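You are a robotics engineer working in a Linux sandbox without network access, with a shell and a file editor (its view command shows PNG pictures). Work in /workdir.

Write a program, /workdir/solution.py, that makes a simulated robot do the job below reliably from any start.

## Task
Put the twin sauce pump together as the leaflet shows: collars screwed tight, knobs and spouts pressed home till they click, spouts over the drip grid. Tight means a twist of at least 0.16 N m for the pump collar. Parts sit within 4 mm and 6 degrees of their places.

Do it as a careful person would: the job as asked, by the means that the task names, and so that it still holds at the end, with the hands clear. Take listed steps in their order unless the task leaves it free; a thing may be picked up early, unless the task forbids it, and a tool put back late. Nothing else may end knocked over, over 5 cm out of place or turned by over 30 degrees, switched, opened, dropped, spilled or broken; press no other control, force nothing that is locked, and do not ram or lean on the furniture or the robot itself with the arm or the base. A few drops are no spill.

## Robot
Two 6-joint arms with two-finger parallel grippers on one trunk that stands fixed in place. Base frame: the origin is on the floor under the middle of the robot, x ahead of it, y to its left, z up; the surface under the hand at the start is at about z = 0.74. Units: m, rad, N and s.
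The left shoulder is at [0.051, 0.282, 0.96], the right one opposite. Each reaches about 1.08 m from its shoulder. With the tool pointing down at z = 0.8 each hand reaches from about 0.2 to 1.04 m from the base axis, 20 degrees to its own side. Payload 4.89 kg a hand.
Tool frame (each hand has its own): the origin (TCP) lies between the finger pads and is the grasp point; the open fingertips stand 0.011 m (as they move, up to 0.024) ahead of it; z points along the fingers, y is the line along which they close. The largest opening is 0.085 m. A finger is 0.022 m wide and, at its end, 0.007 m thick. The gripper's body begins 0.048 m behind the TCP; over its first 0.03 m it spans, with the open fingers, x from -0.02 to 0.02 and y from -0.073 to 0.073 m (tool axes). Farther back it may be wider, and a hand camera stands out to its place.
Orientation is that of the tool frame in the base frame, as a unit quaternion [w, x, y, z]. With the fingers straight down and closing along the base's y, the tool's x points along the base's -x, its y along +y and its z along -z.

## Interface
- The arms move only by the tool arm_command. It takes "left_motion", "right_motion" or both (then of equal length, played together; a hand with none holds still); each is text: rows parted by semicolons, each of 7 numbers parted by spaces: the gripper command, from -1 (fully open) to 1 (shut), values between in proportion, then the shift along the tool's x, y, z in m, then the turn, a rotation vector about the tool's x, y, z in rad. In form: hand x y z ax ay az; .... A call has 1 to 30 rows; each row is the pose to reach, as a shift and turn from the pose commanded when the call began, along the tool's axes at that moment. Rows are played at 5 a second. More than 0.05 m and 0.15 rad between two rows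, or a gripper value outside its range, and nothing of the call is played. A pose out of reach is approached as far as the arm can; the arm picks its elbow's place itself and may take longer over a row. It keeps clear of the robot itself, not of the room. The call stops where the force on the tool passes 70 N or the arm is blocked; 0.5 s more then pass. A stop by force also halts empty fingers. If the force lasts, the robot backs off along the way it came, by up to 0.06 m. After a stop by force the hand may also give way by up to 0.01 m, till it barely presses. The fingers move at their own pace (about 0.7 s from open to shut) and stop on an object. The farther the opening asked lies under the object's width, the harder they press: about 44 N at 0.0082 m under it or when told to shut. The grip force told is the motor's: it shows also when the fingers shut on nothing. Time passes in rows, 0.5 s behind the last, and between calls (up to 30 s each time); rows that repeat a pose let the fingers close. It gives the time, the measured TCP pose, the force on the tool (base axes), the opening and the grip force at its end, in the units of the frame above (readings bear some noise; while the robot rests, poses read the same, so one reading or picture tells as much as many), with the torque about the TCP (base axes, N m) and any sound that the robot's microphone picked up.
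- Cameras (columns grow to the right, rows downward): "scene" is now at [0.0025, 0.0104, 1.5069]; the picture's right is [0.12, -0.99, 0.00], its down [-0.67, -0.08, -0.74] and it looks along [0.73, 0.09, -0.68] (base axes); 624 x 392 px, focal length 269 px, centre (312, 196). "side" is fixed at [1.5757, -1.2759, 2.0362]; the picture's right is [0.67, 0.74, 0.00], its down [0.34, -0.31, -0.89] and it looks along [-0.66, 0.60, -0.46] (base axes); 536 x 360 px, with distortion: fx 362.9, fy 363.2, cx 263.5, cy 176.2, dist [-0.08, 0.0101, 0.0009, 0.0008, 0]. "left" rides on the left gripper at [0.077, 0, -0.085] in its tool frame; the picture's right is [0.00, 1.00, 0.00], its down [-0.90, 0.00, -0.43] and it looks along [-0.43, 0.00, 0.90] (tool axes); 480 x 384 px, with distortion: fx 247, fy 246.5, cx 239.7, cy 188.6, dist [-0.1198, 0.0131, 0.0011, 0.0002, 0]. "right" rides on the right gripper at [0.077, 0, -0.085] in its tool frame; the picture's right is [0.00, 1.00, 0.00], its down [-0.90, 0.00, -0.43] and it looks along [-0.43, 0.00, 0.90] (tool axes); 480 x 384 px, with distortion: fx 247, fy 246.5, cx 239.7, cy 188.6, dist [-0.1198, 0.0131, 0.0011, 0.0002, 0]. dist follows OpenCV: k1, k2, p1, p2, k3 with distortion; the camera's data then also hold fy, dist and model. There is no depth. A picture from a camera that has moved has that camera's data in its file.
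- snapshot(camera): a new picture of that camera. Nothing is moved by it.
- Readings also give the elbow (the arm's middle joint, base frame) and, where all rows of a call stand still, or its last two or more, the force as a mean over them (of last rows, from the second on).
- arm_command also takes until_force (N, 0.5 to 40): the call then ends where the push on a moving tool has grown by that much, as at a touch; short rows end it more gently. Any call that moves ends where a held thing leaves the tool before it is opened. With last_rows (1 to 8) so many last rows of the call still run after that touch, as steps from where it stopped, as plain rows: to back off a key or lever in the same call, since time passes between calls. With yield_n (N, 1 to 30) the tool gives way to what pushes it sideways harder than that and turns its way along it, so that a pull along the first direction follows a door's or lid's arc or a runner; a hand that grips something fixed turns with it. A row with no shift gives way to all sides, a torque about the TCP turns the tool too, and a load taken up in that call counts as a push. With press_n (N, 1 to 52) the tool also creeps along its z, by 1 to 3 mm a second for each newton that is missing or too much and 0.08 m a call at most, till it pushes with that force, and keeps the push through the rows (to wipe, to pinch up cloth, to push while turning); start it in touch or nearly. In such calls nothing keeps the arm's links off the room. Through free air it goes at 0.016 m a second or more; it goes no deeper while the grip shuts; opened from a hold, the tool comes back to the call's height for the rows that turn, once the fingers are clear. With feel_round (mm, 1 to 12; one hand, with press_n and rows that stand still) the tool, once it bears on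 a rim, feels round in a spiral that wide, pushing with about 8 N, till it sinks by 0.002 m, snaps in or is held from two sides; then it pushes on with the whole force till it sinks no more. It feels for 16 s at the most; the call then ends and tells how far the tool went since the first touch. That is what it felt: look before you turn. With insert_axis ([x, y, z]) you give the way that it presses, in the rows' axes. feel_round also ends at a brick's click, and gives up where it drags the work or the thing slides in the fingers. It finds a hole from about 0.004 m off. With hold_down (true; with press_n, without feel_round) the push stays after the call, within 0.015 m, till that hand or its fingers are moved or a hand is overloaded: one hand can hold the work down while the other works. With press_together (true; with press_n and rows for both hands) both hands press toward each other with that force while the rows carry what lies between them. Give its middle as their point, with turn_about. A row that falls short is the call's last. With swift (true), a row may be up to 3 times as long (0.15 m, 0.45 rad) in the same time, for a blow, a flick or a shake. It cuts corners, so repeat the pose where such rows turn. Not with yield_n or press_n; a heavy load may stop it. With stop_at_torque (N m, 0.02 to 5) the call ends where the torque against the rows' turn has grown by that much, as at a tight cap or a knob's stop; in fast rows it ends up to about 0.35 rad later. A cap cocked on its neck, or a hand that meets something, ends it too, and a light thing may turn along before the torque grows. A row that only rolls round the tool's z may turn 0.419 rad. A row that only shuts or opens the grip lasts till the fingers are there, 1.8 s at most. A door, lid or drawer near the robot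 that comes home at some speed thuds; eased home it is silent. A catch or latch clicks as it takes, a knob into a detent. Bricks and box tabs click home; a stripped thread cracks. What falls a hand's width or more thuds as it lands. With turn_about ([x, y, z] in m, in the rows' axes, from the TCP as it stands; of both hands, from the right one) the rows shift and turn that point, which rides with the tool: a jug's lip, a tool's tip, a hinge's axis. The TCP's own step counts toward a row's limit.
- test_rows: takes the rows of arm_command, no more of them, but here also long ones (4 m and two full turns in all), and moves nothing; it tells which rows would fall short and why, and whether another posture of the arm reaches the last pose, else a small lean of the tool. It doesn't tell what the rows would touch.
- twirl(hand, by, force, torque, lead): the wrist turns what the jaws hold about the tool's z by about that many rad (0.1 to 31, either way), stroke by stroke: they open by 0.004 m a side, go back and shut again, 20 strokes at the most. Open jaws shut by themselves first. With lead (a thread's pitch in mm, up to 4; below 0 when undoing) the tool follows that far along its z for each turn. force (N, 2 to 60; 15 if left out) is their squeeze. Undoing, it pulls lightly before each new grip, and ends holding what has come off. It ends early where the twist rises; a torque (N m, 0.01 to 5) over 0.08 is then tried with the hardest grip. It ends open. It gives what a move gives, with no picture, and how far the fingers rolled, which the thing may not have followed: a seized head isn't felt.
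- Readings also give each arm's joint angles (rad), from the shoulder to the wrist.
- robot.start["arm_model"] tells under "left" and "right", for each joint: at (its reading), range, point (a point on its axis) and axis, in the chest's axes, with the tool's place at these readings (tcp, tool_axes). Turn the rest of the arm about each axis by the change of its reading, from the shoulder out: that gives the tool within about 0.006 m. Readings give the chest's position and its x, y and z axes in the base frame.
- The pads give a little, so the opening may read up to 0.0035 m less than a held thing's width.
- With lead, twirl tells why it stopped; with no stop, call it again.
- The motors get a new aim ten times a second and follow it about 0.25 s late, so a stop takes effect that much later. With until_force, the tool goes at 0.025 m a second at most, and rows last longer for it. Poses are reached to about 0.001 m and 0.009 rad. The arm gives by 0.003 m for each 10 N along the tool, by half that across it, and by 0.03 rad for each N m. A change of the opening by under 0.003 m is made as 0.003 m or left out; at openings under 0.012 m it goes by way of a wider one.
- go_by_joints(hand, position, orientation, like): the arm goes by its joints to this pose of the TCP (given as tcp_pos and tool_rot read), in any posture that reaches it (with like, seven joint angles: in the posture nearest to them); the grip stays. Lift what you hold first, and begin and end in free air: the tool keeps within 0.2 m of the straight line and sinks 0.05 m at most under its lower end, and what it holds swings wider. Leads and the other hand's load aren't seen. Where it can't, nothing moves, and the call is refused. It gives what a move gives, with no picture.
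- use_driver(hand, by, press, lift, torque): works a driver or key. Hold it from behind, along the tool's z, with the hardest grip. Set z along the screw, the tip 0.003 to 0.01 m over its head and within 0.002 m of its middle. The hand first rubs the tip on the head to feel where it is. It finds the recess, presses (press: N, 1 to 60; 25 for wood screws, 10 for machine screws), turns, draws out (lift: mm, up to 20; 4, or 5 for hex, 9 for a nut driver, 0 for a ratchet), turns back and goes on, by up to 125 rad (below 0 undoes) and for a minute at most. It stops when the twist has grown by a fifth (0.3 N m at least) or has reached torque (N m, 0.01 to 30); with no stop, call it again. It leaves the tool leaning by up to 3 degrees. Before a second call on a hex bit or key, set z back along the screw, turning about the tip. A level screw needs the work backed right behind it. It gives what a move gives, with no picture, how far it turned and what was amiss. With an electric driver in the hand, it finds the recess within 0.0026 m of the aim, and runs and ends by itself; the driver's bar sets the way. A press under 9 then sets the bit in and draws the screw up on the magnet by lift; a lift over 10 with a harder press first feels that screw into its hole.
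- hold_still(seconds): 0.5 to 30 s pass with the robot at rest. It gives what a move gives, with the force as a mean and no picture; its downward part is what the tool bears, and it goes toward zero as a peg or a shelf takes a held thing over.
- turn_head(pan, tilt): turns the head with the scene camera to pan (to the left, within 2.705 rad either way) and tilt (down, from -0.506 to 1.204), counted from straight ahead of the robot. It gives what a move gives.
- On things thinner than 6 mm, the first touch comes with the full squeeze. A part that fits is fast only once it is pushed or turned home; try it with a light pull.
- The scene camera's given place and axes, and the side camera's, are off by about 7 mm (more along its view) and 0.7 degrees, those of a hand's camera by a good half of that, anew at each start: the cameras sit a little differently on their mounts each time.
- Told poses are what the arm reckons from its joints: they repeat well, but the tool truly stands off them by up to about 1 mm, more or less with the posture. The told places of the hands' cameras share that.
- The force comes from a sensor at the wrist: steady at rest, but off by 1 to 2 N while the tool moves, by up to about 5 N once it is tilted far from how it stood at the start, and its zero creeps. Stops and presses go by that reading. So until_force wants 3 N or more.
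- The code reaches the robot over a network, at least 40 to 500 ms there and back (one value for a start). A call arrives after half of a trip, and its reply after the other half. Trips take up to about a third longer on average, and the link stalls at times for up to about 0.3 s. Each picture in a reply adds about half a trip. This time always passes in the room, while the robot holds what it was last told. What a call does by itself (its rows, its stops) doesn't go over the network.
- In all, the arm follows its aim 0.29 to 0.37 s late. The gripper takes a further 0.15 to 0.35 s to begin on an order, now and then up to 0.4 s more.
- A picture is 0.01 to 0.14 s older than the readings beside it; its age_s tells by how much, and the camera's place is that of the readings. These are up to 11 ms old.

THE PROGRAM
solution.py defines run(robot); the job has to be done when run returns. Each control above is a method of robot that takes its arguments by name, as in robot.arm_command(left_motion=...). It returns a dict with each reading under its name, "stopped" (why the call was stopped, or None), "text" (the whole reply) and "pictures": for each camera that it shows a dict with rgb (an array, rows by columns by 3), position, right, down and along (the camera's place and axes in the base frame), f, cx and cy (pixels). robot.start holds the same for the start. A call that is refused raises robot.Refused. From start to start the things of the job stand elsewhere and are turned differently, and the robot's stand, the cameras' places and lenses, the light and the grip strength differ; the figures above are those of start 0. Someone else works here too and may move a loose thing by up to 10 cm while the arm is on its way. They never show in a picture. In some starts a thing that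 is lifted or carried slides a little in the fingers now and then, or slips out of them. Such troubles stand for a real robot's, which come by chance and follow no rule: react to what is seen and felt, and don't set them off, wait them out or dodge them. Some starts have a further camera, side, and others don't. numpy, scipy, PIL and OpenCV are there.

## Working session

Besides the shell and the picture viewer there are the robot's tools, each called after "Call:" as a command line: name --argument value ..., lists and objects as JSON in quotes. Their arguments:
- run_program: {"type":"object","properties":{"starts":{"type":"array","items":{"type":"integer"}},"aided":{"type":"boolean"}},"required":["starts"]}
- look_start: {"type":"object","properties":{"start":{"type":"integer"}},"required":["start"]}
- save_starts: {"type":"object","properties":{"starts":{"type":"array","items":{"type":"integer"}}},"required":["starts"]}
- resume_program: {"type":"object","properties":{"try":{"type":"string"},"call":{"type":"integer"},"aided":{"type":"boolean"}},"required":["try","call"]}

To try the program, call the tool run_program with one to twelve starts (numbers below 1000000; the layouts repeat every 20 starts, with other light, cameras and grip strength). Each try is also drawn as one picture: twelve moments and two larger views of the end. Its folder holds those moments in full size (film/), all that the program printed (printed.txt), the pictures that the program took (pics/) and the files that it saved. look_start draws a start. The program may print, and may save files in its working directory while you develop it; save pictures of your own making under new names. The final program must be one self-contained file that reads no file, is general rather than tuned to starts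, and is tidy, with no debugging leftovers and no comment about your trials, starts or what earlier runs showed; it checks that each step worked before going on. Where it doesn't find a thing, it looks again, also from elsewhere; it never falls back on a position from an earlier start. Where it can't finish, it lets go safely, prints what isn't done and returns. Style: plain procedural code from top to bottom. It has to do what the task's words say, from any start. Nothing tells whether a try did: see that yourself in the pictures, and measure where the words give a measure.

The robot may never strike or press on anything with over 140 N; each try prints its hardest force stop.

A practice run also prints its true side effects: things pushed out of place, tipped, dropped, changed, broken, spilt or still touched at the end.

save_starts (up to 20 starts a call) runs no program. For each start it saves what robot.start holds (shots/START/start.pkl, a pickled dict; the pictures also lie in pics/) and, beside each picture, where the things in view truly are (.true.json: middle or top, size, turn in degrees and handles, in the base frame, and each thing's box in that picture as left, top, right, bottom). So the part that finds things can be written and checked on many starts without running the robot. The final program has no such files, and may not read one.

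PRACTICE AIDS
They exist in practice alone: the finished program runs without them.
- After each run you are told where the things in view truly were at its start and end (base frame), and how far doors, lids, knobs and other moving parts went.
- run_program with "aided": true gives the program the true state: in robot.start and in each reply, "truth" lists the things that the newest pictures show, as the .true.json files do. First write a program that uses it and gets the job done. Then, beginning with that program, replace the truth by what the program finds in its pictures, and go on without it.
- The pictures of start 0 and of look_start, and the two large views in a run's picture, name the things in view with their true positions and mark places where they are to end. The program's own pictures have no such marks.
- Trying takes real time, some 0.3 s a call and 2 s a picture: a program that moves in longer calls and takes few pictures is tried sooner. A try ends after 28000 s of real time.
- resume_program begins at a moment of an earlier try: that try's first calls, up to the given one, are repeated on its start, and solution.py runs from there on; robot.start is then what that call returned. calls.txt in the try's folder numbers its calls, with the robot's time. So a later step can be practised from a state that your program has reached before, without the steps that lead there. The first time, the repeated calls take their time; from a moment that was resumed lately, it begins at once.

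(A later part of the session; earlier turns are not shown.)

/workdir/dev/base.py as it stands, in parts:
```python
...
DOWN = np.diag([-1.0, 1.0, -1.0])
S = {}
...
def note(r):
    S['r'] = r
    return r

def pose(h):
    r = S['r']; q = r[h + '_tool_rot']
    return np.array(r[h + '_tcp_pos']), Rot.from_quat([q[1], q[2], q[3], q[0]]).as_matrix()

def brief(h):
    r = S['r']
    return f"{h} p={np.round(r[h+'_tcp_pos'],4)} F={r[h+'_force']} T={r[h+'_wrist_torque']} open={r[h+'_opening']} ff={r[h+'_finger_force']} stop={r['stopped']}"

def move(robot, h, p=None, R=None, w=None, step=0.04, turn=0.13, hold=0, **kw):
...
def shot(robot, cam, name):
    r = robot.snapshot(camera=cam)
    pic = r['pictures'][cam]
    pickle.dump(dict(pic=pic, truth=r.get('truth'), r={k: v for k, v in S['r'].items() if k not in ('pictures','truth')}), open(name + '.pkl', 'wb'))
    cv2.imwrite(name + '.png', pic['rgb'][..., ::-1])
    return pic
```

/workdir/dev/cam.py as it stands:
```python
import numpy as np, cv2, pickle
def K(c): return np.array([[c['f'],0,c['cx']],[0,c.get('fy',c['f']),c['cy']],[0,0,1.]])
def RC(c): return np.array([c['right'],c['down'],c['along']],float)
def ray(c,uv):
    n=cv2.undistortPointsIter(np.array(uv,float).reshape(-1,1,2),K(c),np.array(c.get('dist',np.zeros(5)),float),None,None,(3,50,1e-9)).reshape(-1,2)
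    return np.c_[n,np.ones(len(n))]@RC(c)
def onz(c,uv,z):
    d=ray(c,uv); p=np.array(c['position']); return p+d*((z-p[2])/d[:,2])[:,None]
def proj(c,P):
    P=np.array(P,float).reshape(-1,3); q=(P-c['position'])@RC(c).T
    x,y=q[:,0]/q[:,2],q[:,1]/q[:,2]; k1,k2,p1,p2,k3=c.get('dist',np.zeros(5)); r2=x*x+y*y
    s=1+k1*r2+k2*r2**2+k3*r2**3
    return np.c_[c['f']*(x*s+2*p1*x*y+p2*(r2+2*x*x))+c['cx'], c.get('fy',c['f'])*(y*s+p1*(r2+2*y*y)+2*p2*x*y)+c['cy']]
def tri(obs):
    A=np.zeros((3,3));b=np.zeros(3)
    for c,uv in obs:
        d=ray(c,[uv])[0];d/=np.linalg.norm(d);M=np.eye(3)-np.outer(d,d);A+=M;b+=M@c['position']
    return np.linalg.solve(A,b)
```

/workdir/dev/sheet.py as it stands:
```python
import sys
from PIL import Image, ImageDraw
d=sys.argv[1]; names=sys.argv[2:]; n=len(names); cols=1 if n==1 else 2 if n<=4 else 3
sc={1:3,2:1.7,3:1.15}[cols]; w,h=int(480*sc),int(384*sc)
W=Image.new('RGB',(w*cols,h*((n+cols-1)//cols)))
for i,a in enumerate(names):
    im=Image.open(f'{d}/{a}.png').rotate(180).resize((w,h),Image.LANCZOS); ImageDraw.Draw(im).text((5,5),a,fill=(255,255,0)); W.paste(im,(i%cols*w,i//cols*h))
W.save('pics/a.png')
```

View /workdir/pics/b.png

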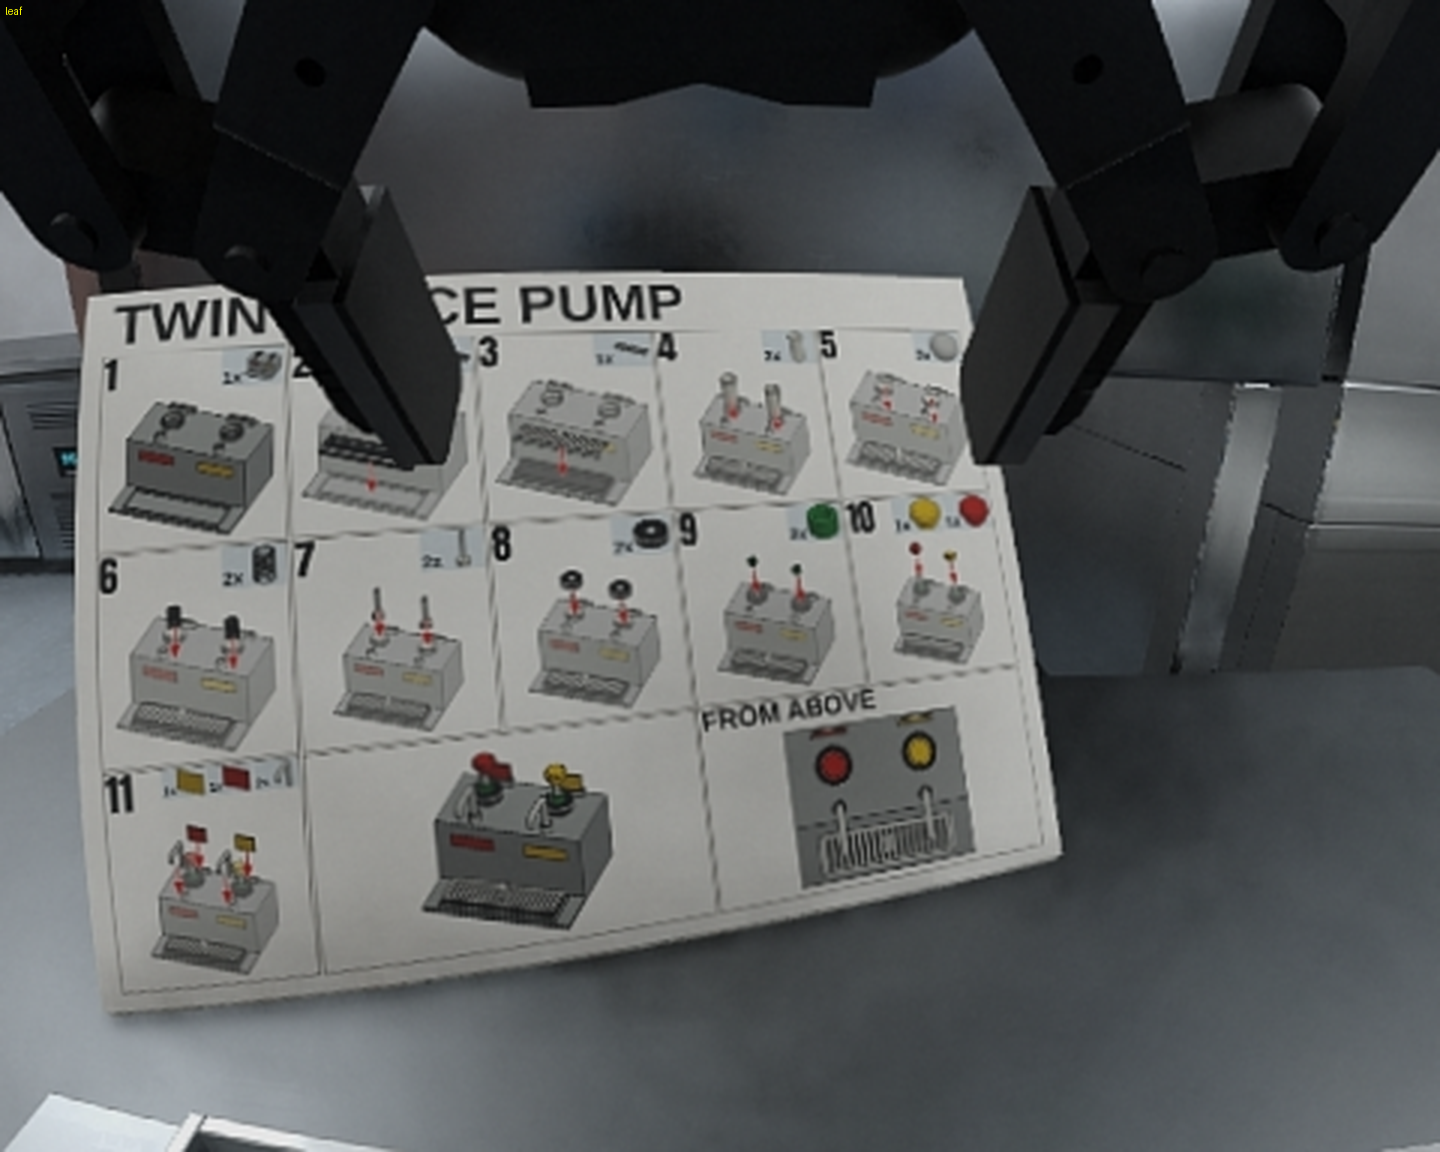

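View /workdir/pics/c.png

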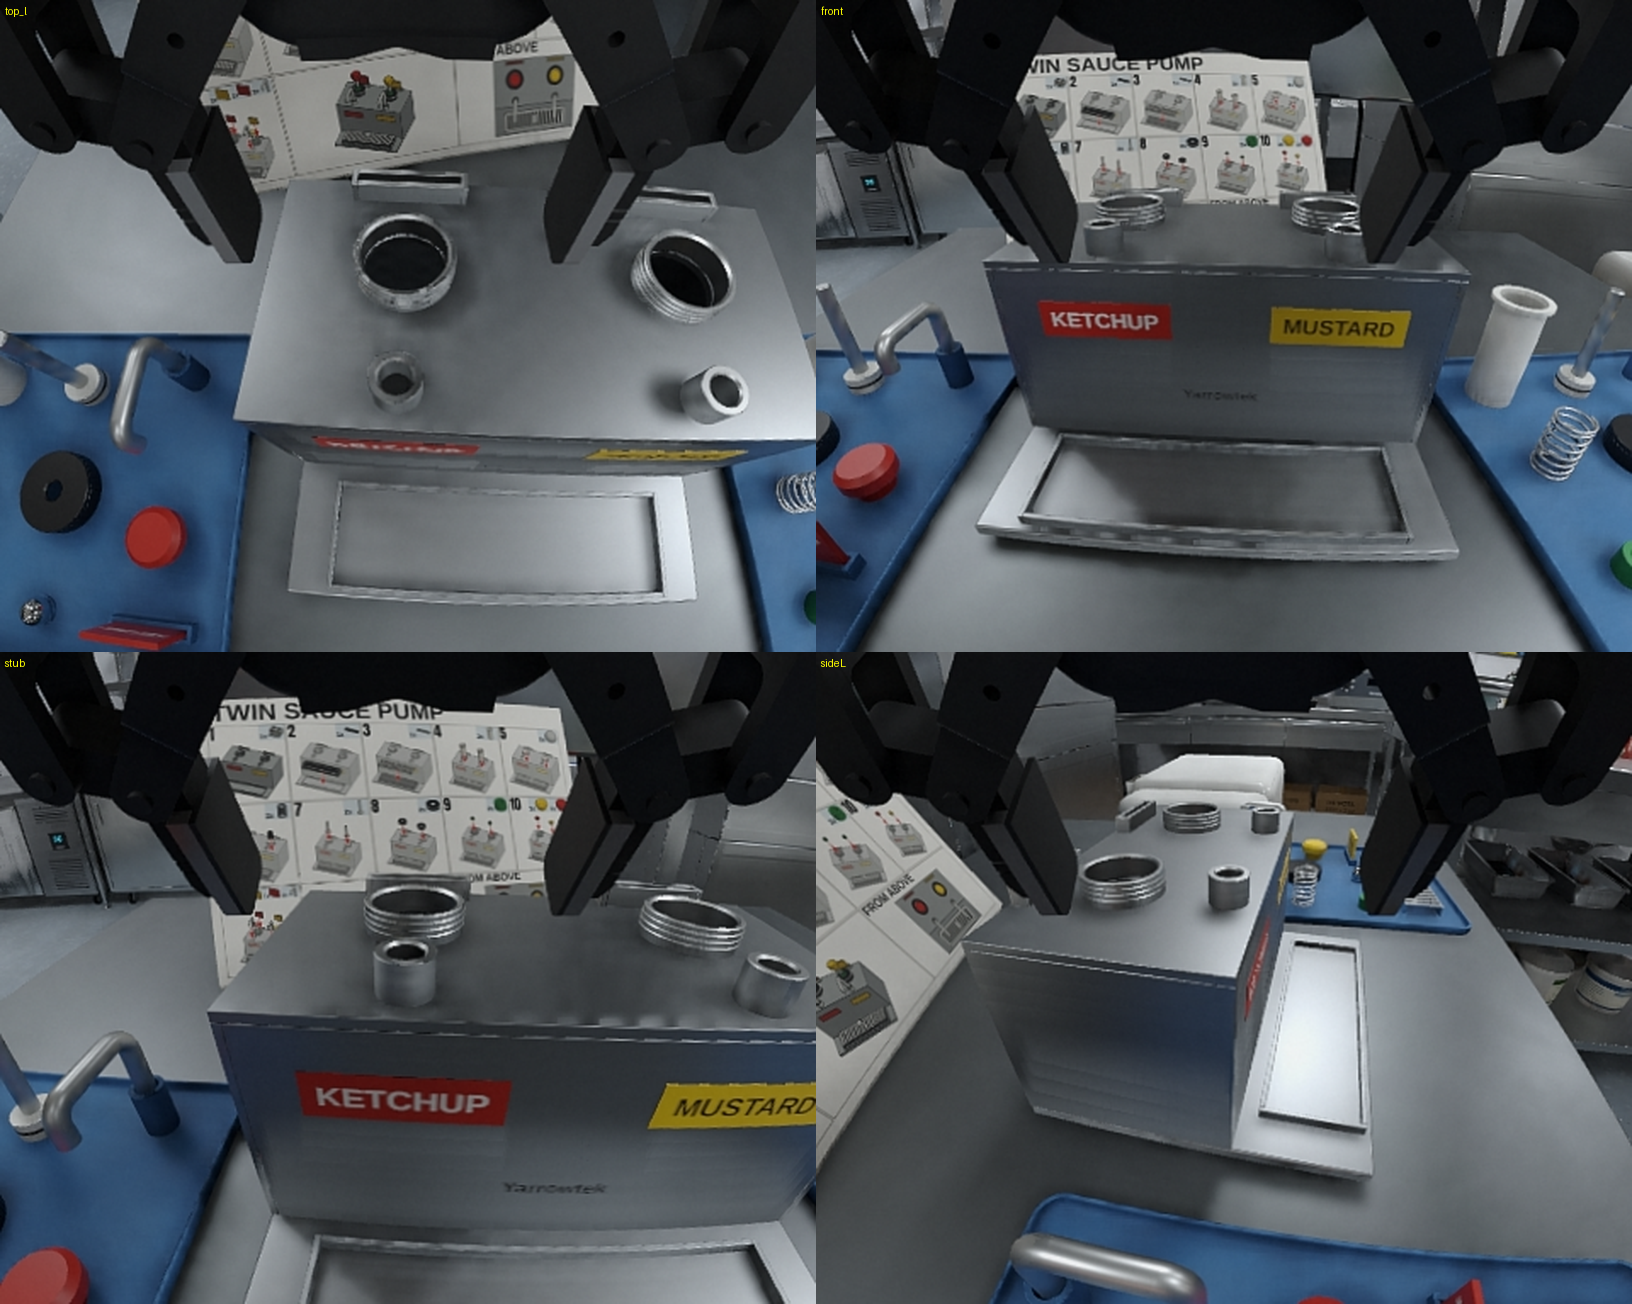

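View /workdir/pics/a.png

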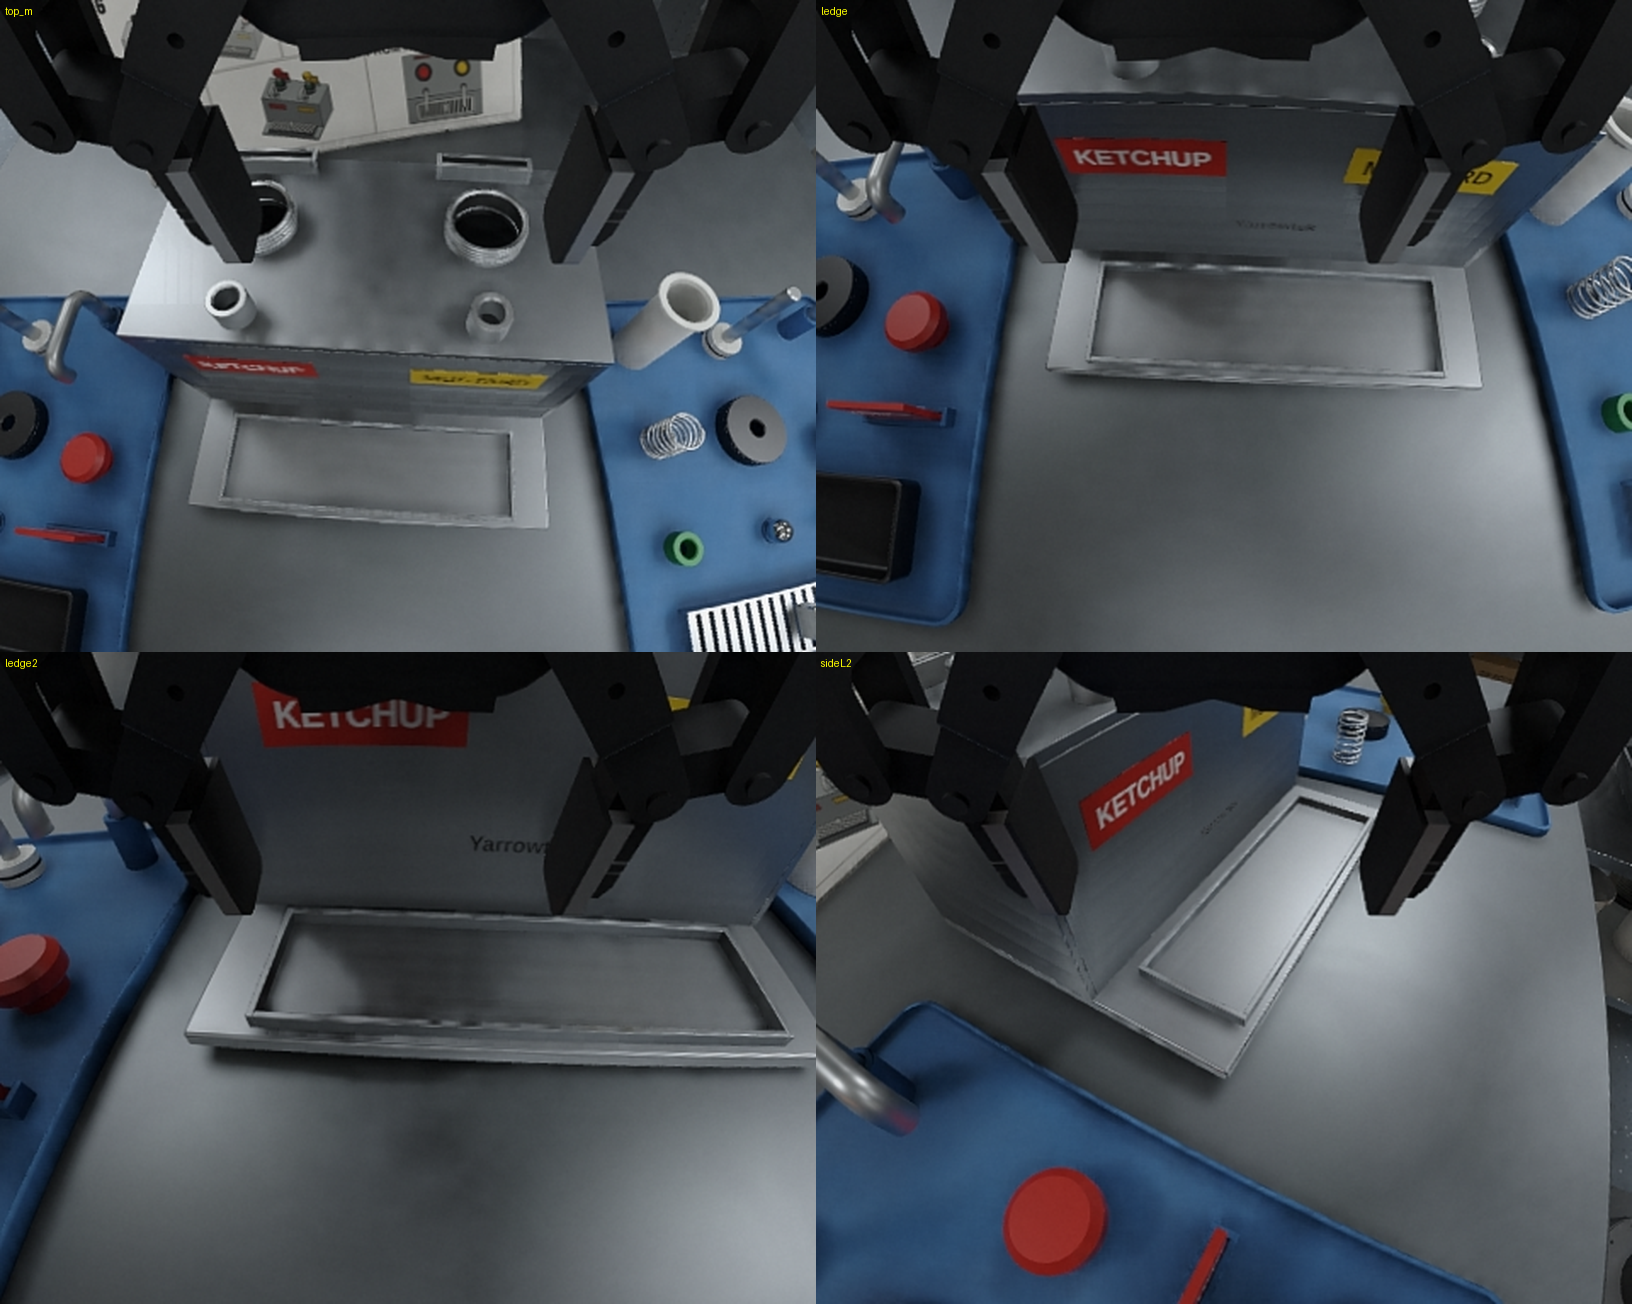

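```bash
cd /workdir; python3 dev/sheet.py runs/004_start12 tray spout spout_side plunger; cp pics/a.png pics/b.png; python3 dev/sheet.py runs/004_start12 cyl_top collar spring knob; cp pics/a.png pics/c.png;  python3 dev/sheet.py runs/004_start12 knob2 ring pan grid2
```

```text
(no output)
```

View /workdir/pics/b.png

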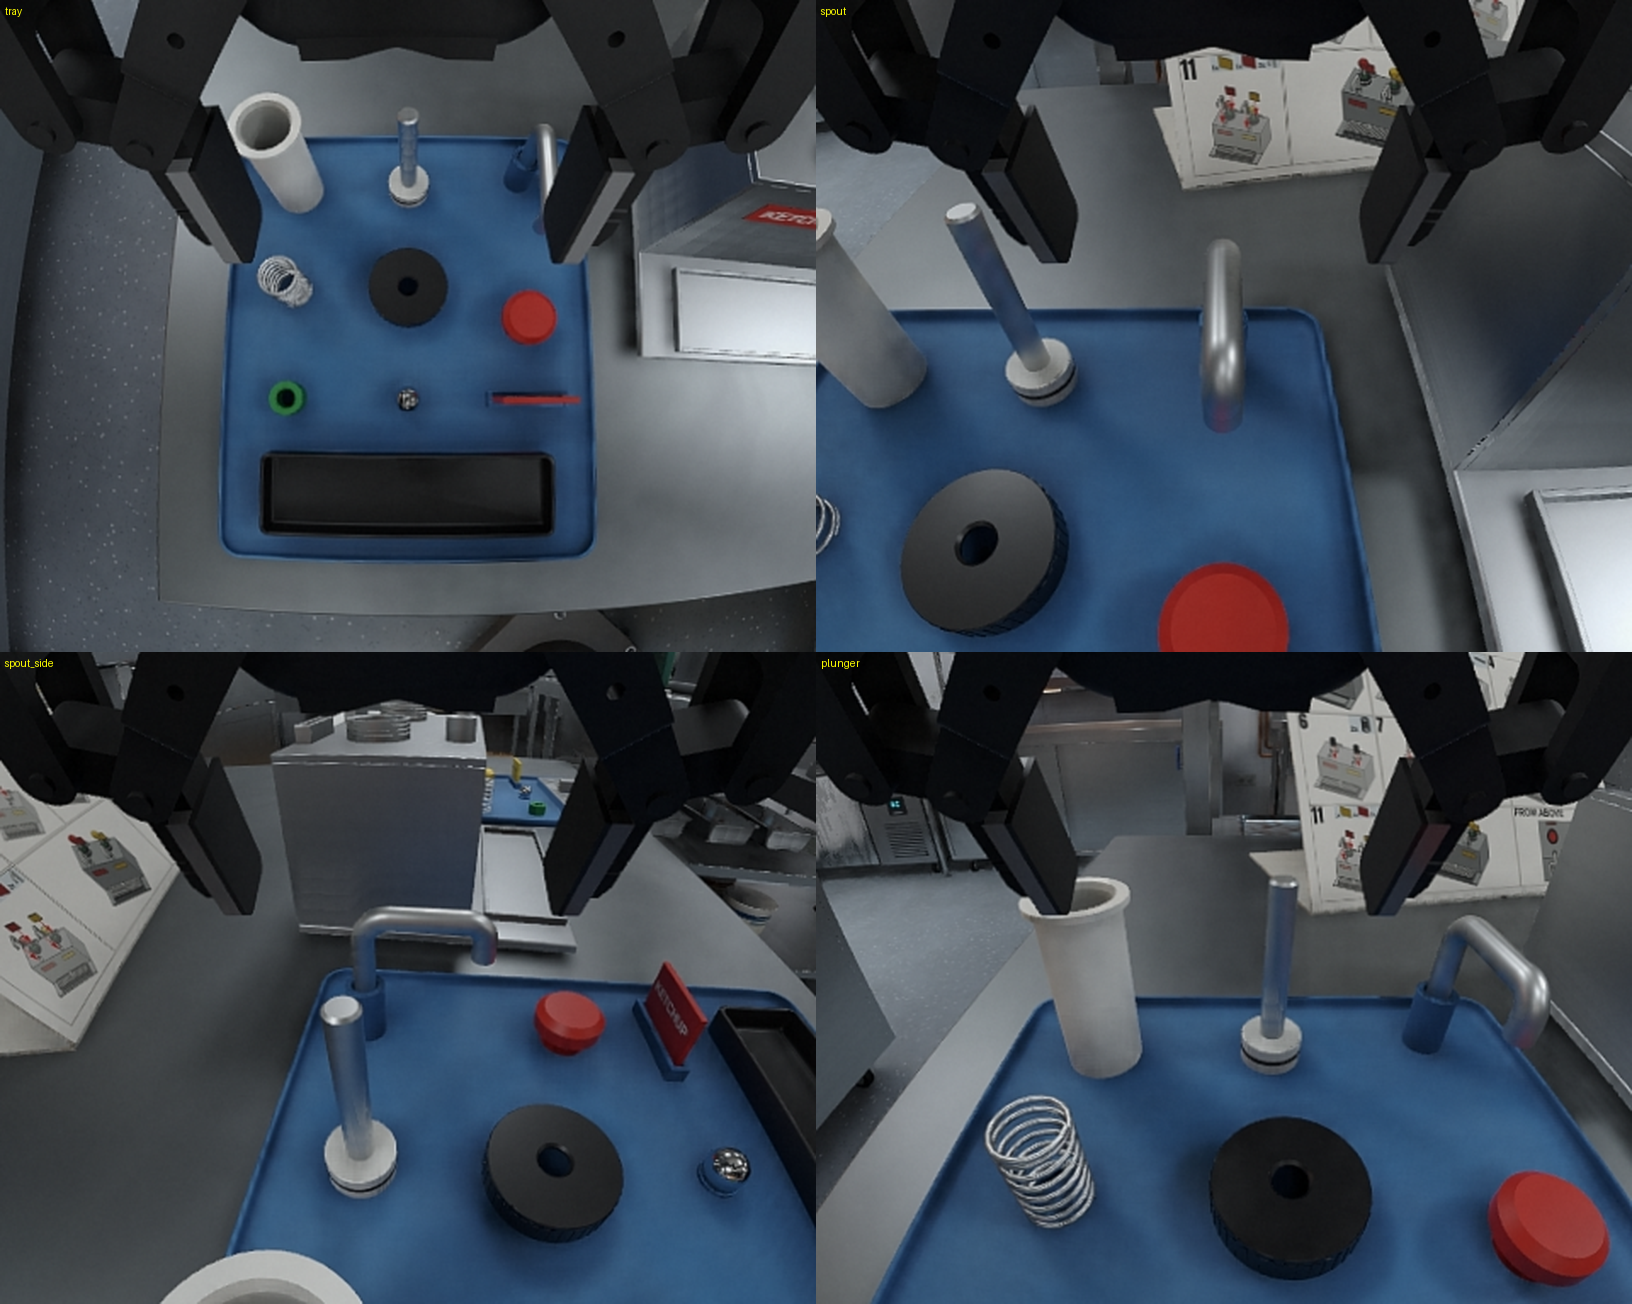

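View /workdir/pics/c.png

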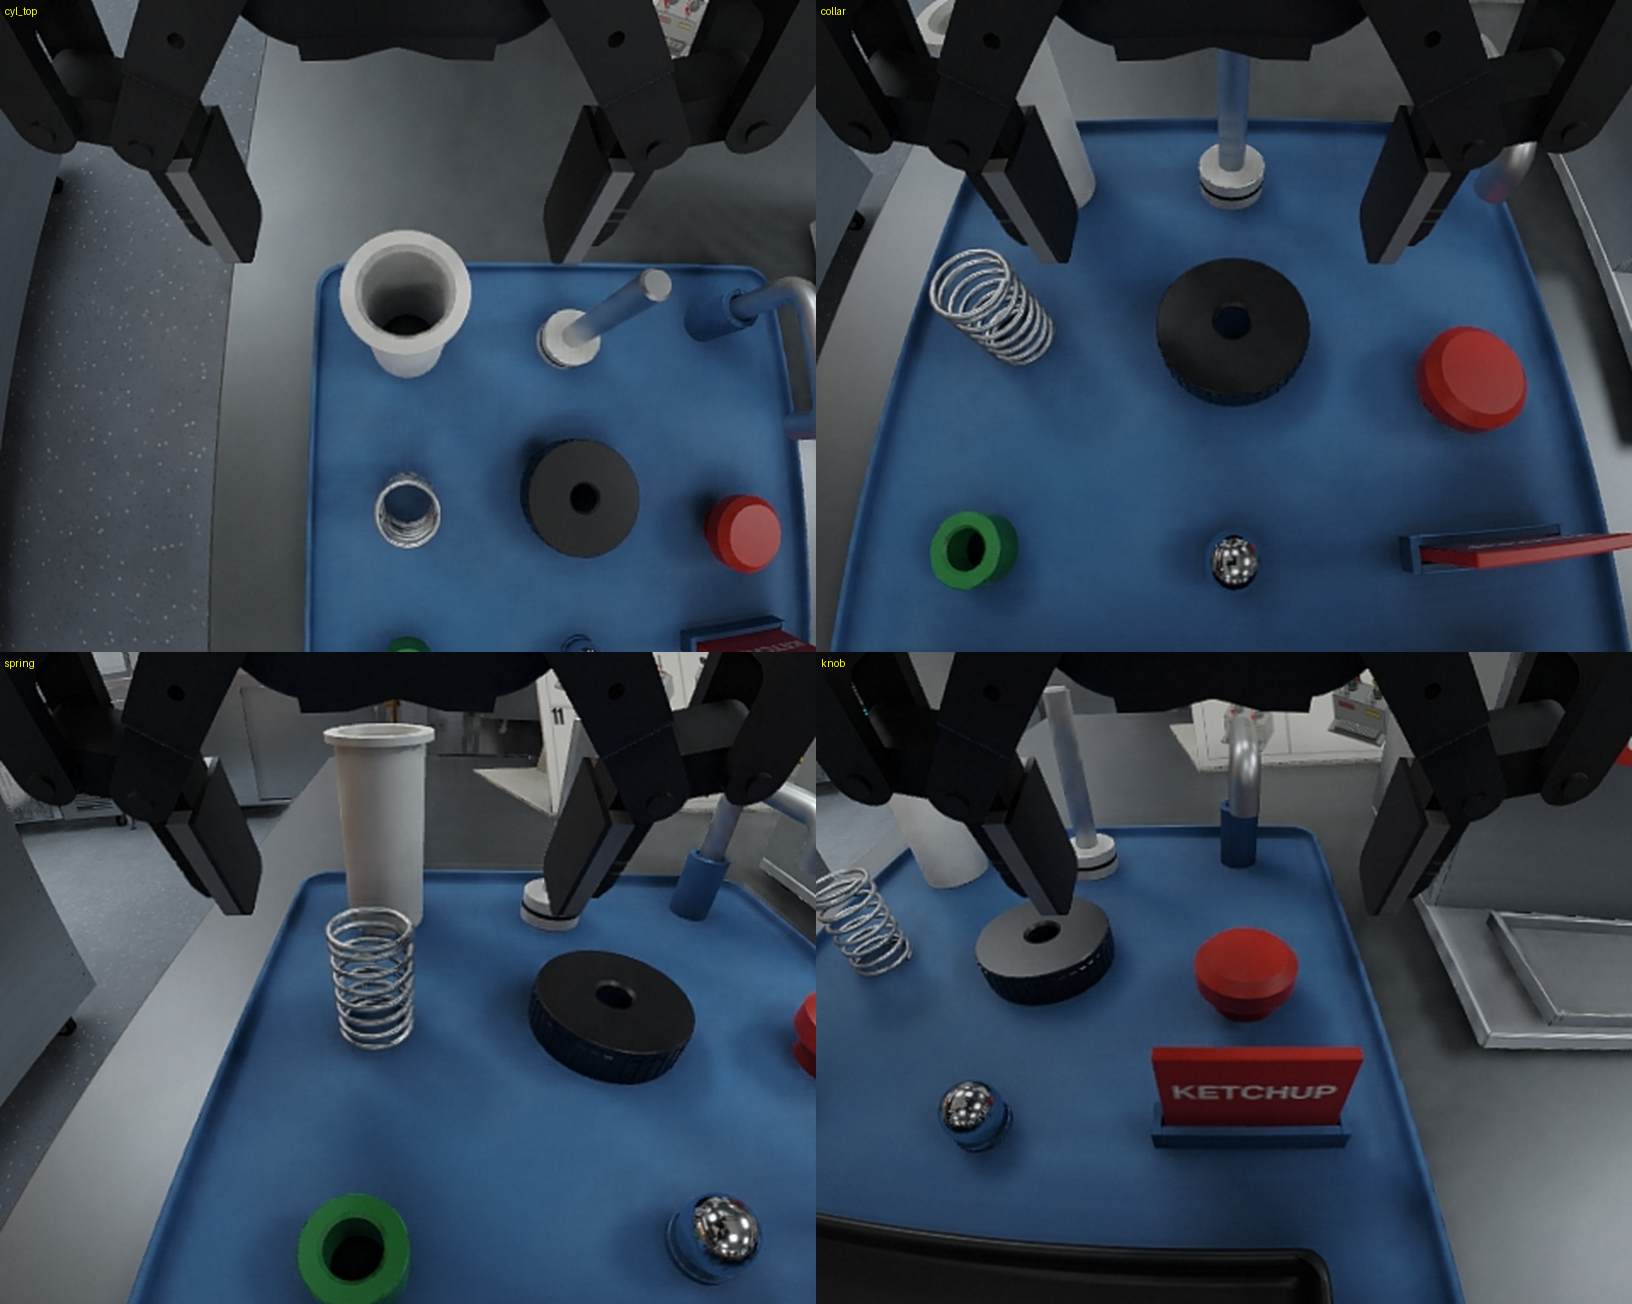

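View /workdir/pics/a.png

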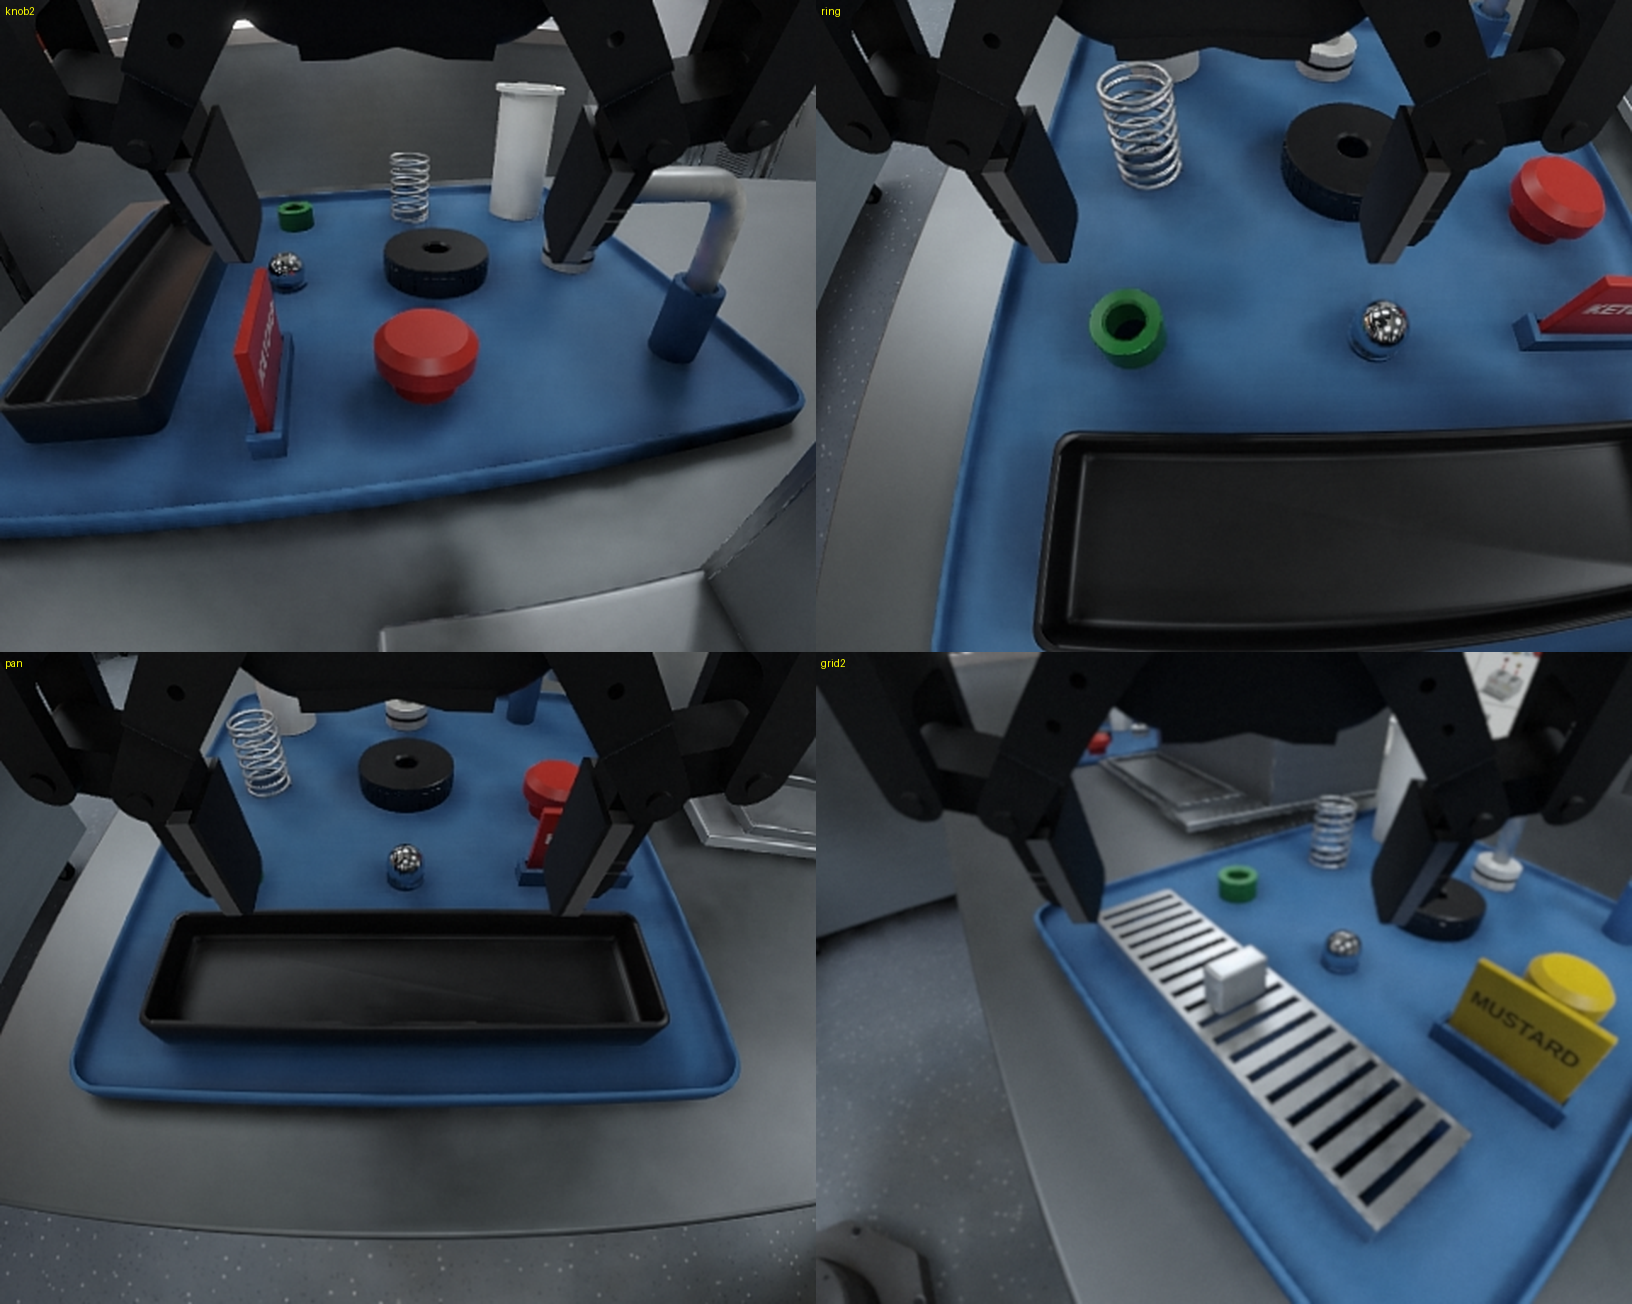

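```bash
cd /workdir; cat > dev/meas.py <<'E'
import sys; sys.path.insert(0,'/workdir/dev')
from cam import *
from scipy.spatial.transform import Rotation as Rot
from scipy.optimize import least_squares
from PIL import Image, ImageDraw
def load(n,d='runs/004_start12'): return pickle.load(open(f'/workdir/{d}/{n}.pkl','rb'))['pic']
def corrected(c,x):
    c=dict(c); R=RC(c); c['position']=np.array(c['position'])+R.T@x[:3]; R2=Rot.from_rotvec(x[3:]).as_matrix().T@R
    c['right'],c['down'],c['along']=R2; return c
def ortho(c,z,x0,x1,y0,y1,res=0.0002):
    xs=np.arange(x1,x0,-res); ys=np.arange(y1,y0,-res)
    X,Y=np.meshgrid(xs,ys,indexing='ij'); uv=proj(c,np.c_[X.ravel(),Y.ravel(),np.full(X.size,z)]).astype(np.float32)
    return cv2.remap(c['rgb'],uv[:,0].reshape(X.shape),uv[:,1].reshape(X.shape),cv2.INTER_CUBIC)
def sh(X,Y,s=1.7):
    X=X%816;Y=Y%652
    return (479.5-(X+0.5)/s, 383.5-(Y+0.5)/(652/384))
E
cat > dev/m1.py <<'E'
from meas import *
ring=(0.75,0.44,0.758); col=(0.83,0.355,0.760); cyl=(0.91,0.44,0.832); rod=(0.91,0.355,0.839)
obs=[('tray',ring,(286,398)),('tray',col,(408,286)),('tray',cyl,(266,125)),('tray',rod,(408,113)),
('spout',col,(976,543)),('spout',rod,(960,212)),('spout_side',rod,(341,1008)),('spout_side',col,(556,1160)),
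('plunger',rod,(1284,881)),('plunger',col,(1290,1179)),('cyl_top',cyl,(405,291)),('cyl_top',rod,(657,285)),('cyl_top',col,(585,497)),
('collar',col,(1232,319)),('collar',ring,(966,550)),('spring',col,(616,993)),('spring',ring,(353,1249)),('spring',cyl,(378,733)),('knob2',col,(436,246)),('knob2',cyl,(530,86)),('knob2',ring,(295,207)),('ring',ring,(1125,319)),('ring',col,(1354,145)),('pan',col,(406,762))]
C={n:load(n) for n in set(o[0] for o in obs)}
f=lambda x: np.concatenate([proj(corrected(C[n],x),P)[0]-sh(*uv) for n,P,uv in obs])
print(np.round(f(np.zeros(6)),1)); s=least_squares(f,np.zeros(6),loss='soft_l1'); print(s.x,np.round(s.fun,1))
np.save('/workdir/dev/cal12.npy',s.x)
L=lambda n: corrected(load(n),s.x)
def T(*a):
    P=tri([(L(n),sh(*uv)) for n,uv in a]); return P
yaw=np.radians(-3); c=np.array([0.877,0.049,0.74]); R=Rot.from_rotvec([0,0,yaw]).as_matrix()
for name,a in dict(neckL=[('top_l',(404,254)),('stub',(414,902)),('sideL',(1123,868))],neckR=[('top_l',(691,268)),('stub',(695,911)),('top_m',(489,221)),('sideL',(1193,810))],
 sockL=[('top_l',(393,377)),('stub',(405,951)),('top_m',(226,298)),('sideL',(1229,873))],sockR=[('top_l',(723,390)),('stub',(779,967)),('top_m',(492,316))],
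 topFL=[('top_l',(235,420)),('stub',(209,1012)),('top_m',(118,335)),('sideL',(1236,977))],topFR=[('top_m',(613,363)),('front',(1469,270))],topBL=[('top_l',(290,181)),('sideL',(963,940))],
 ledgeFL=[('top_l',(289,592)),('ledge2',(186,1035)),('sideL',(1372,1174))],frameFL=[('top_l',(329,588)),('ledge2',(246,1015)),('sideL',(1368,1129)),('sideL2',(1245,1022))],frameBL=[('top_l',(338,478)),('ledge2',(287,908)),('sideL',(1259,1111)),('sideL2',(1139,967))],
 frameFR=[('top_l',(665,598)),('ledge2',(794,1039))],
 slotR_l=[('top_m',(437,154)),('sideL',(1122,819))],slotL_l=[('top_l',(352,176)),('stub',(366,877))],slotL_r=[('top_l',(468,180)),('stub',(469,879))]).items():
    print(name,np.round(1000*R.T@(T(*a)-c),1))
E
cd dev; python3 m1.py
```

```text
[ 1.1 -1.3  0.4 -0.2  2.6  0.1  0.6 -0.6  2.7 -3.7  2.8  1.6 -5.5  0.4
 -5.7 -1.4 -0.3  2.6 -1.9 -3.  -0.2  0.4 -2.9  1.4 -1.6 -2.4 -1.  -1.8
  3.9 -4.4 -2.4 -0.3 -0.4 -4.8 -0.1  4.2  0.8  1.1  1.1  1.4  1.5  1.2
  1.  -1.8 -0.4  0.8  0.4  1.1]
[-0.00116651  0.00079987 -0.00322404  0.00533274  0.00617921 -0.00331171] [-0.2  0.1 -0.3  0.2  0.8 -0.7 -0.1 -1.5 -0.2  0.  -0.6  0.1 -5.5  0.6
 -3.5  0.3  0.3  1.6 -0.1 -0.5  0.2 -0.2  0.1  0.3  0.3 -0.9 -0.5 -1.9
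  0.7 -0.3  0.3 -0.7  0.7  0.6 -0.6  2.   0.6  0.8  0.7  0.7  0.   1.2
  0.1 -1.9  0.5 -0.8 -0.3  0.3]
neckL [ 50.9  64.7 147.4]
neckR [ 51.2 -66.3 147.2]
sockL [ -7.   65.2 150. ]
sockR [ -8.9 -65.  149.8]
topFL [-24.  129.2 134.1]
topFR [ -25.9 -128.   136.4]
topBL [105.1 129.8 134.9]
ledgeFL [-103.6  127.9   12.2]
frameFL [-98.5 103.3  19.2]
frameBL [-34.2 103.8  19.9]
frameFR [-100.9 -102.6   20.8]
slotR_l [ 99.6 -36.4 146.1]
slotL_l [ 98.6  94.  144.5]
slotL_r [ 98.6  36.1 144.7]
```

```bash
cd /workdir; cat > dev/e3.py <<'E'

def run(robot):
    note(robot.start)
    h = 'left'
    s = np.array([0.8724, 0.1143, 0.902])
    move(robot, h, (0.8, 0.12, 0.96), DOWN, w=0.045)
    move(robot, h, s + [0, 0, 0.03], DOWN)
    move(robot, h, s, DOWN, step=0.01)
    move(robot, h, w=0, hold=3); print(brief(h))
    for i in range(8):
        r = move(robot, h, s - [0.005 * (i + 1), 0, 0], DOWN, step=0.002, hold=2)
        print(brief(h))
        if abs(r['left_force'][0]) > 35: break
    else:
        for i in range(4):
            r = move(robot, h, s - [0.04 + 0.02 * (i + 1), 0, 0], DOWN, step=0.004, hold=2)
            print(brief(h))
    move(robot, h, w=0.045, hold=3); print(brief(h))
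    move(robot, h, pose(h)[0] + [0, 0, 0.05])
    shot(robot, h, 'a')
    print(S['r']['text'])
E
cat dev/base.py dev/e3.py > solution.py
```

```text
(no output)
```

Call:
run_program --starts '[12]' --aided true

```text
start 12: the program ran to its end; ended at 33 s after 19 calls; force stops 0; side effects: none; picture: runs/005_start12/film.png
truly, at the start (base frame, m): sauce pump station middle [0.877, 0.049, 0.815], turned -93.0 degrees; pump cylinder middle [0.91, 0.44, 0.788], turned -90.0 degrees; valve ball middle [0.75, 0.355, 0.753], turned -90.0 degrees; pump spring middle [0.83, 0.44, 0.766], turned -90.0 degrees; pump plunger middle [0.91, 0.355, 0.791], turned -90.0 degrees; portion ring middle [0.75, 0.44, 0.751], turned -90.0 degrees; ketchup sign middle [0.75, 0.27, 0.765], turned -90.0 degrees; pump cylinder middle [0.906, -0.167, 0.788], turned -87.0 degrees; valve ball middle [0.751, -0.261, 0.753], turned -87.0 degrees; pump spring middle [0.826, -0.172, 0.766], turned -87.0 degrees; pump plunger middle [0.911, -0.252, 0.791], turned -87.0 degrees; portion ring middle [0.746, -0.176, 0.751], turned -87.0 degrees; mustard sign middle [0.755, -0.346, 0.765], turned -87.0 degrees; drip pan middle [0.685, 0.355, 0.754], turned -90.0 degrees; drip grid middle [0.686, -0.264, 0.76], turned -87.0 degrees; pump collar middle [0.83, 0.355, 0.752], turned -90.0 degrees
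truly, at the end (base frame, m): sauce pump station middle [0.793, 0.058, 0.815], turned -67.0 degrees; pump cylinder middle [0.91, 0.44, 0.788], turned -90.0 degrees; valve ball middle [0.75, 0.355, 0.753], turned -90.0 degrees; pump spring middle [0.83, 0.44, 0.766], turned -90.0 degrees; pump plunger middle [0.91, 0.355, 0.791], turned -90.0 degrees; portion ring middle [0.75, 0.44, 0.751], turned -90.0 degrees; ketchup sign middle [0.75, 0.27, 0.765], turned -90.0 degrees; pump cylinder middle [0.906, -0.167, 0.788], turned -87.0 degrees; valve ball middle [0.751, -0.261, 0.753], turned -87.0 degrees; pump spring middle [0.826, -0.172, 0.766], turned -87.0 degrees; pump plunger middle [0.911, -0.252, 0.791], turned -87.0 degrees; portion ring middle [0.746, -0.176, 0.751], turned -87.0 degrees; mustard sign middle [0.755, -0.346, 0.765], turned -87.0 degrees; drip pan middle [0.685, 0.355, 0.754], turned -90.0 degrees; drip grid middle [0.686, -0.264, 0.76], turned -87.0 degrees; pump collar middle [0.83, 0.355, 0.752], turned -90.0 degrees
left p=[0.8726 0.1137 0.9015] F=[0.1, -2.8, 0.9] T=[0.13, 0.04, 0.09] open=0.0207 ff=38.7 stop=None
left p=[0.87   0.1145 0.9015] F=[9.5, -3.1, 0.0] T=[0.03, -0.25, 0.12] open=0.0207 ff=38.6 stop=None
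left p=[0.8628 0.116  0.9012] F=[9.6, 0.8, -3.2] T=[0.13, -0.09, 0.13] open=0.0207 ff=38.2 stop=None
left p=[0.8576 0.1156 0.9011] F=[8.0, 2.8, -4.7] T=[0.17, -0.05, 0.16] open=0.0207 ff=38.8 stop=None
left p=[0.8513 0.1148 0.9012] F=[7.2, 3.9, -6.0] T=[0.3, -0.02, 0.06] open=0.0207 ff=38.9 stop=None
left p=[0.8468 0.1141 0.9015] F=[6.4, 3.3, -7.9] T=[-0.09, -0.03, 0.01] open=0.0207 ff=38.9 stop=None
left p=[0.8432 0.1137 0.9016] F=[6.8, 1.8, -7.0] T=[0.01, -0.04, 0.13] open=0.0207 ff=39.3 stop=None
left p=[0.8371 0.1134 0.9017] F=[6.2, -0.3, -9.3] T=[-0.08, -0.12, 0.05] open=0.0207 ff=38.6 stop=None
left p=[0.8323 0.1136 0.902 ] F=[6.2, -2.0, -8.8] T=[0.02, -0.06, 0.02] open=0.0207 ff=38.9 stop=None
left p=[0.8115 0.1145 0.9015] F=[4.9, 0.2, -9.4] T=[0.17, 0.0, -0.1] open=0.0204 ff=38.4 stop=None
left p=[0.792  0.1145 0.9014] F=[5.1, 1.1, -12.1] T=[-0.08, 0.02, 0.25] open=0.0204 ff=39.2 stop=None
left p=[0.7729 0.1145 0.9011] F=[5.2, 0.1, -13.2] T=[0.08, 0.01, 0.35] open=0.0204 ff=38.6 stop=None
left p=[0.752  0.1143 0.9015] F=[4.7, -0.6, -14.5] T=[0.11, 0.1, 0.22] open=0.0207 ff=38.9 stop=None
left p=[0.752  0.1143 0.9015] F=[0.2, -0.6, -0.9] T=[0.09, 0.04, 0.02] open=0.0455 ff=0.0 stop=None
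time_s: 33.4
left_tcp_pos: [0.7514, 0.1133, 0.9585]
left_tool_rot: [0.003, 0.005, 1.0, 0.0]
left_force: [0.0, -0.2, -0.8]
left_wrist_torque: [0.03, 0.01, -0.01]
left_opening: 0.0455
left_finger_force: 0.0
left_joint angles: [0.239, 0.667, 0.0, 1.147, 1.819, 1.573, 0.229]
left_elbow: [0.3138, 0.351, 1.294]
right_tcp_pos: [0.642, -0.3456, 1.1267]
right_tool_rot: [0.0, 0.0, 1.0, 0.0]
right_force: [0.7, -0.2, -0.4]
right_wrist_torque: [0.01, 0.09, 0.0]
right_opening: 0.0851
right_finger_force: 0.1
right_joint angles: [-0.103, 0.188, 0.0, 1.405, 1.593, 1.571, -0.103]
right_elbow: [0.1402, -0.4209, 1.3782]
left joints allow a turn about the tool's z of: [3.142, -2.793]
chest position: [0.0001, 0.0001, 0.96]
chest axes: [[1.0, 0.0, 0.0], [0.0, 1.0, 0.0], [0.0, 0.0, 1.0]]
head pan, tilt: [0.031, 0.724]
```

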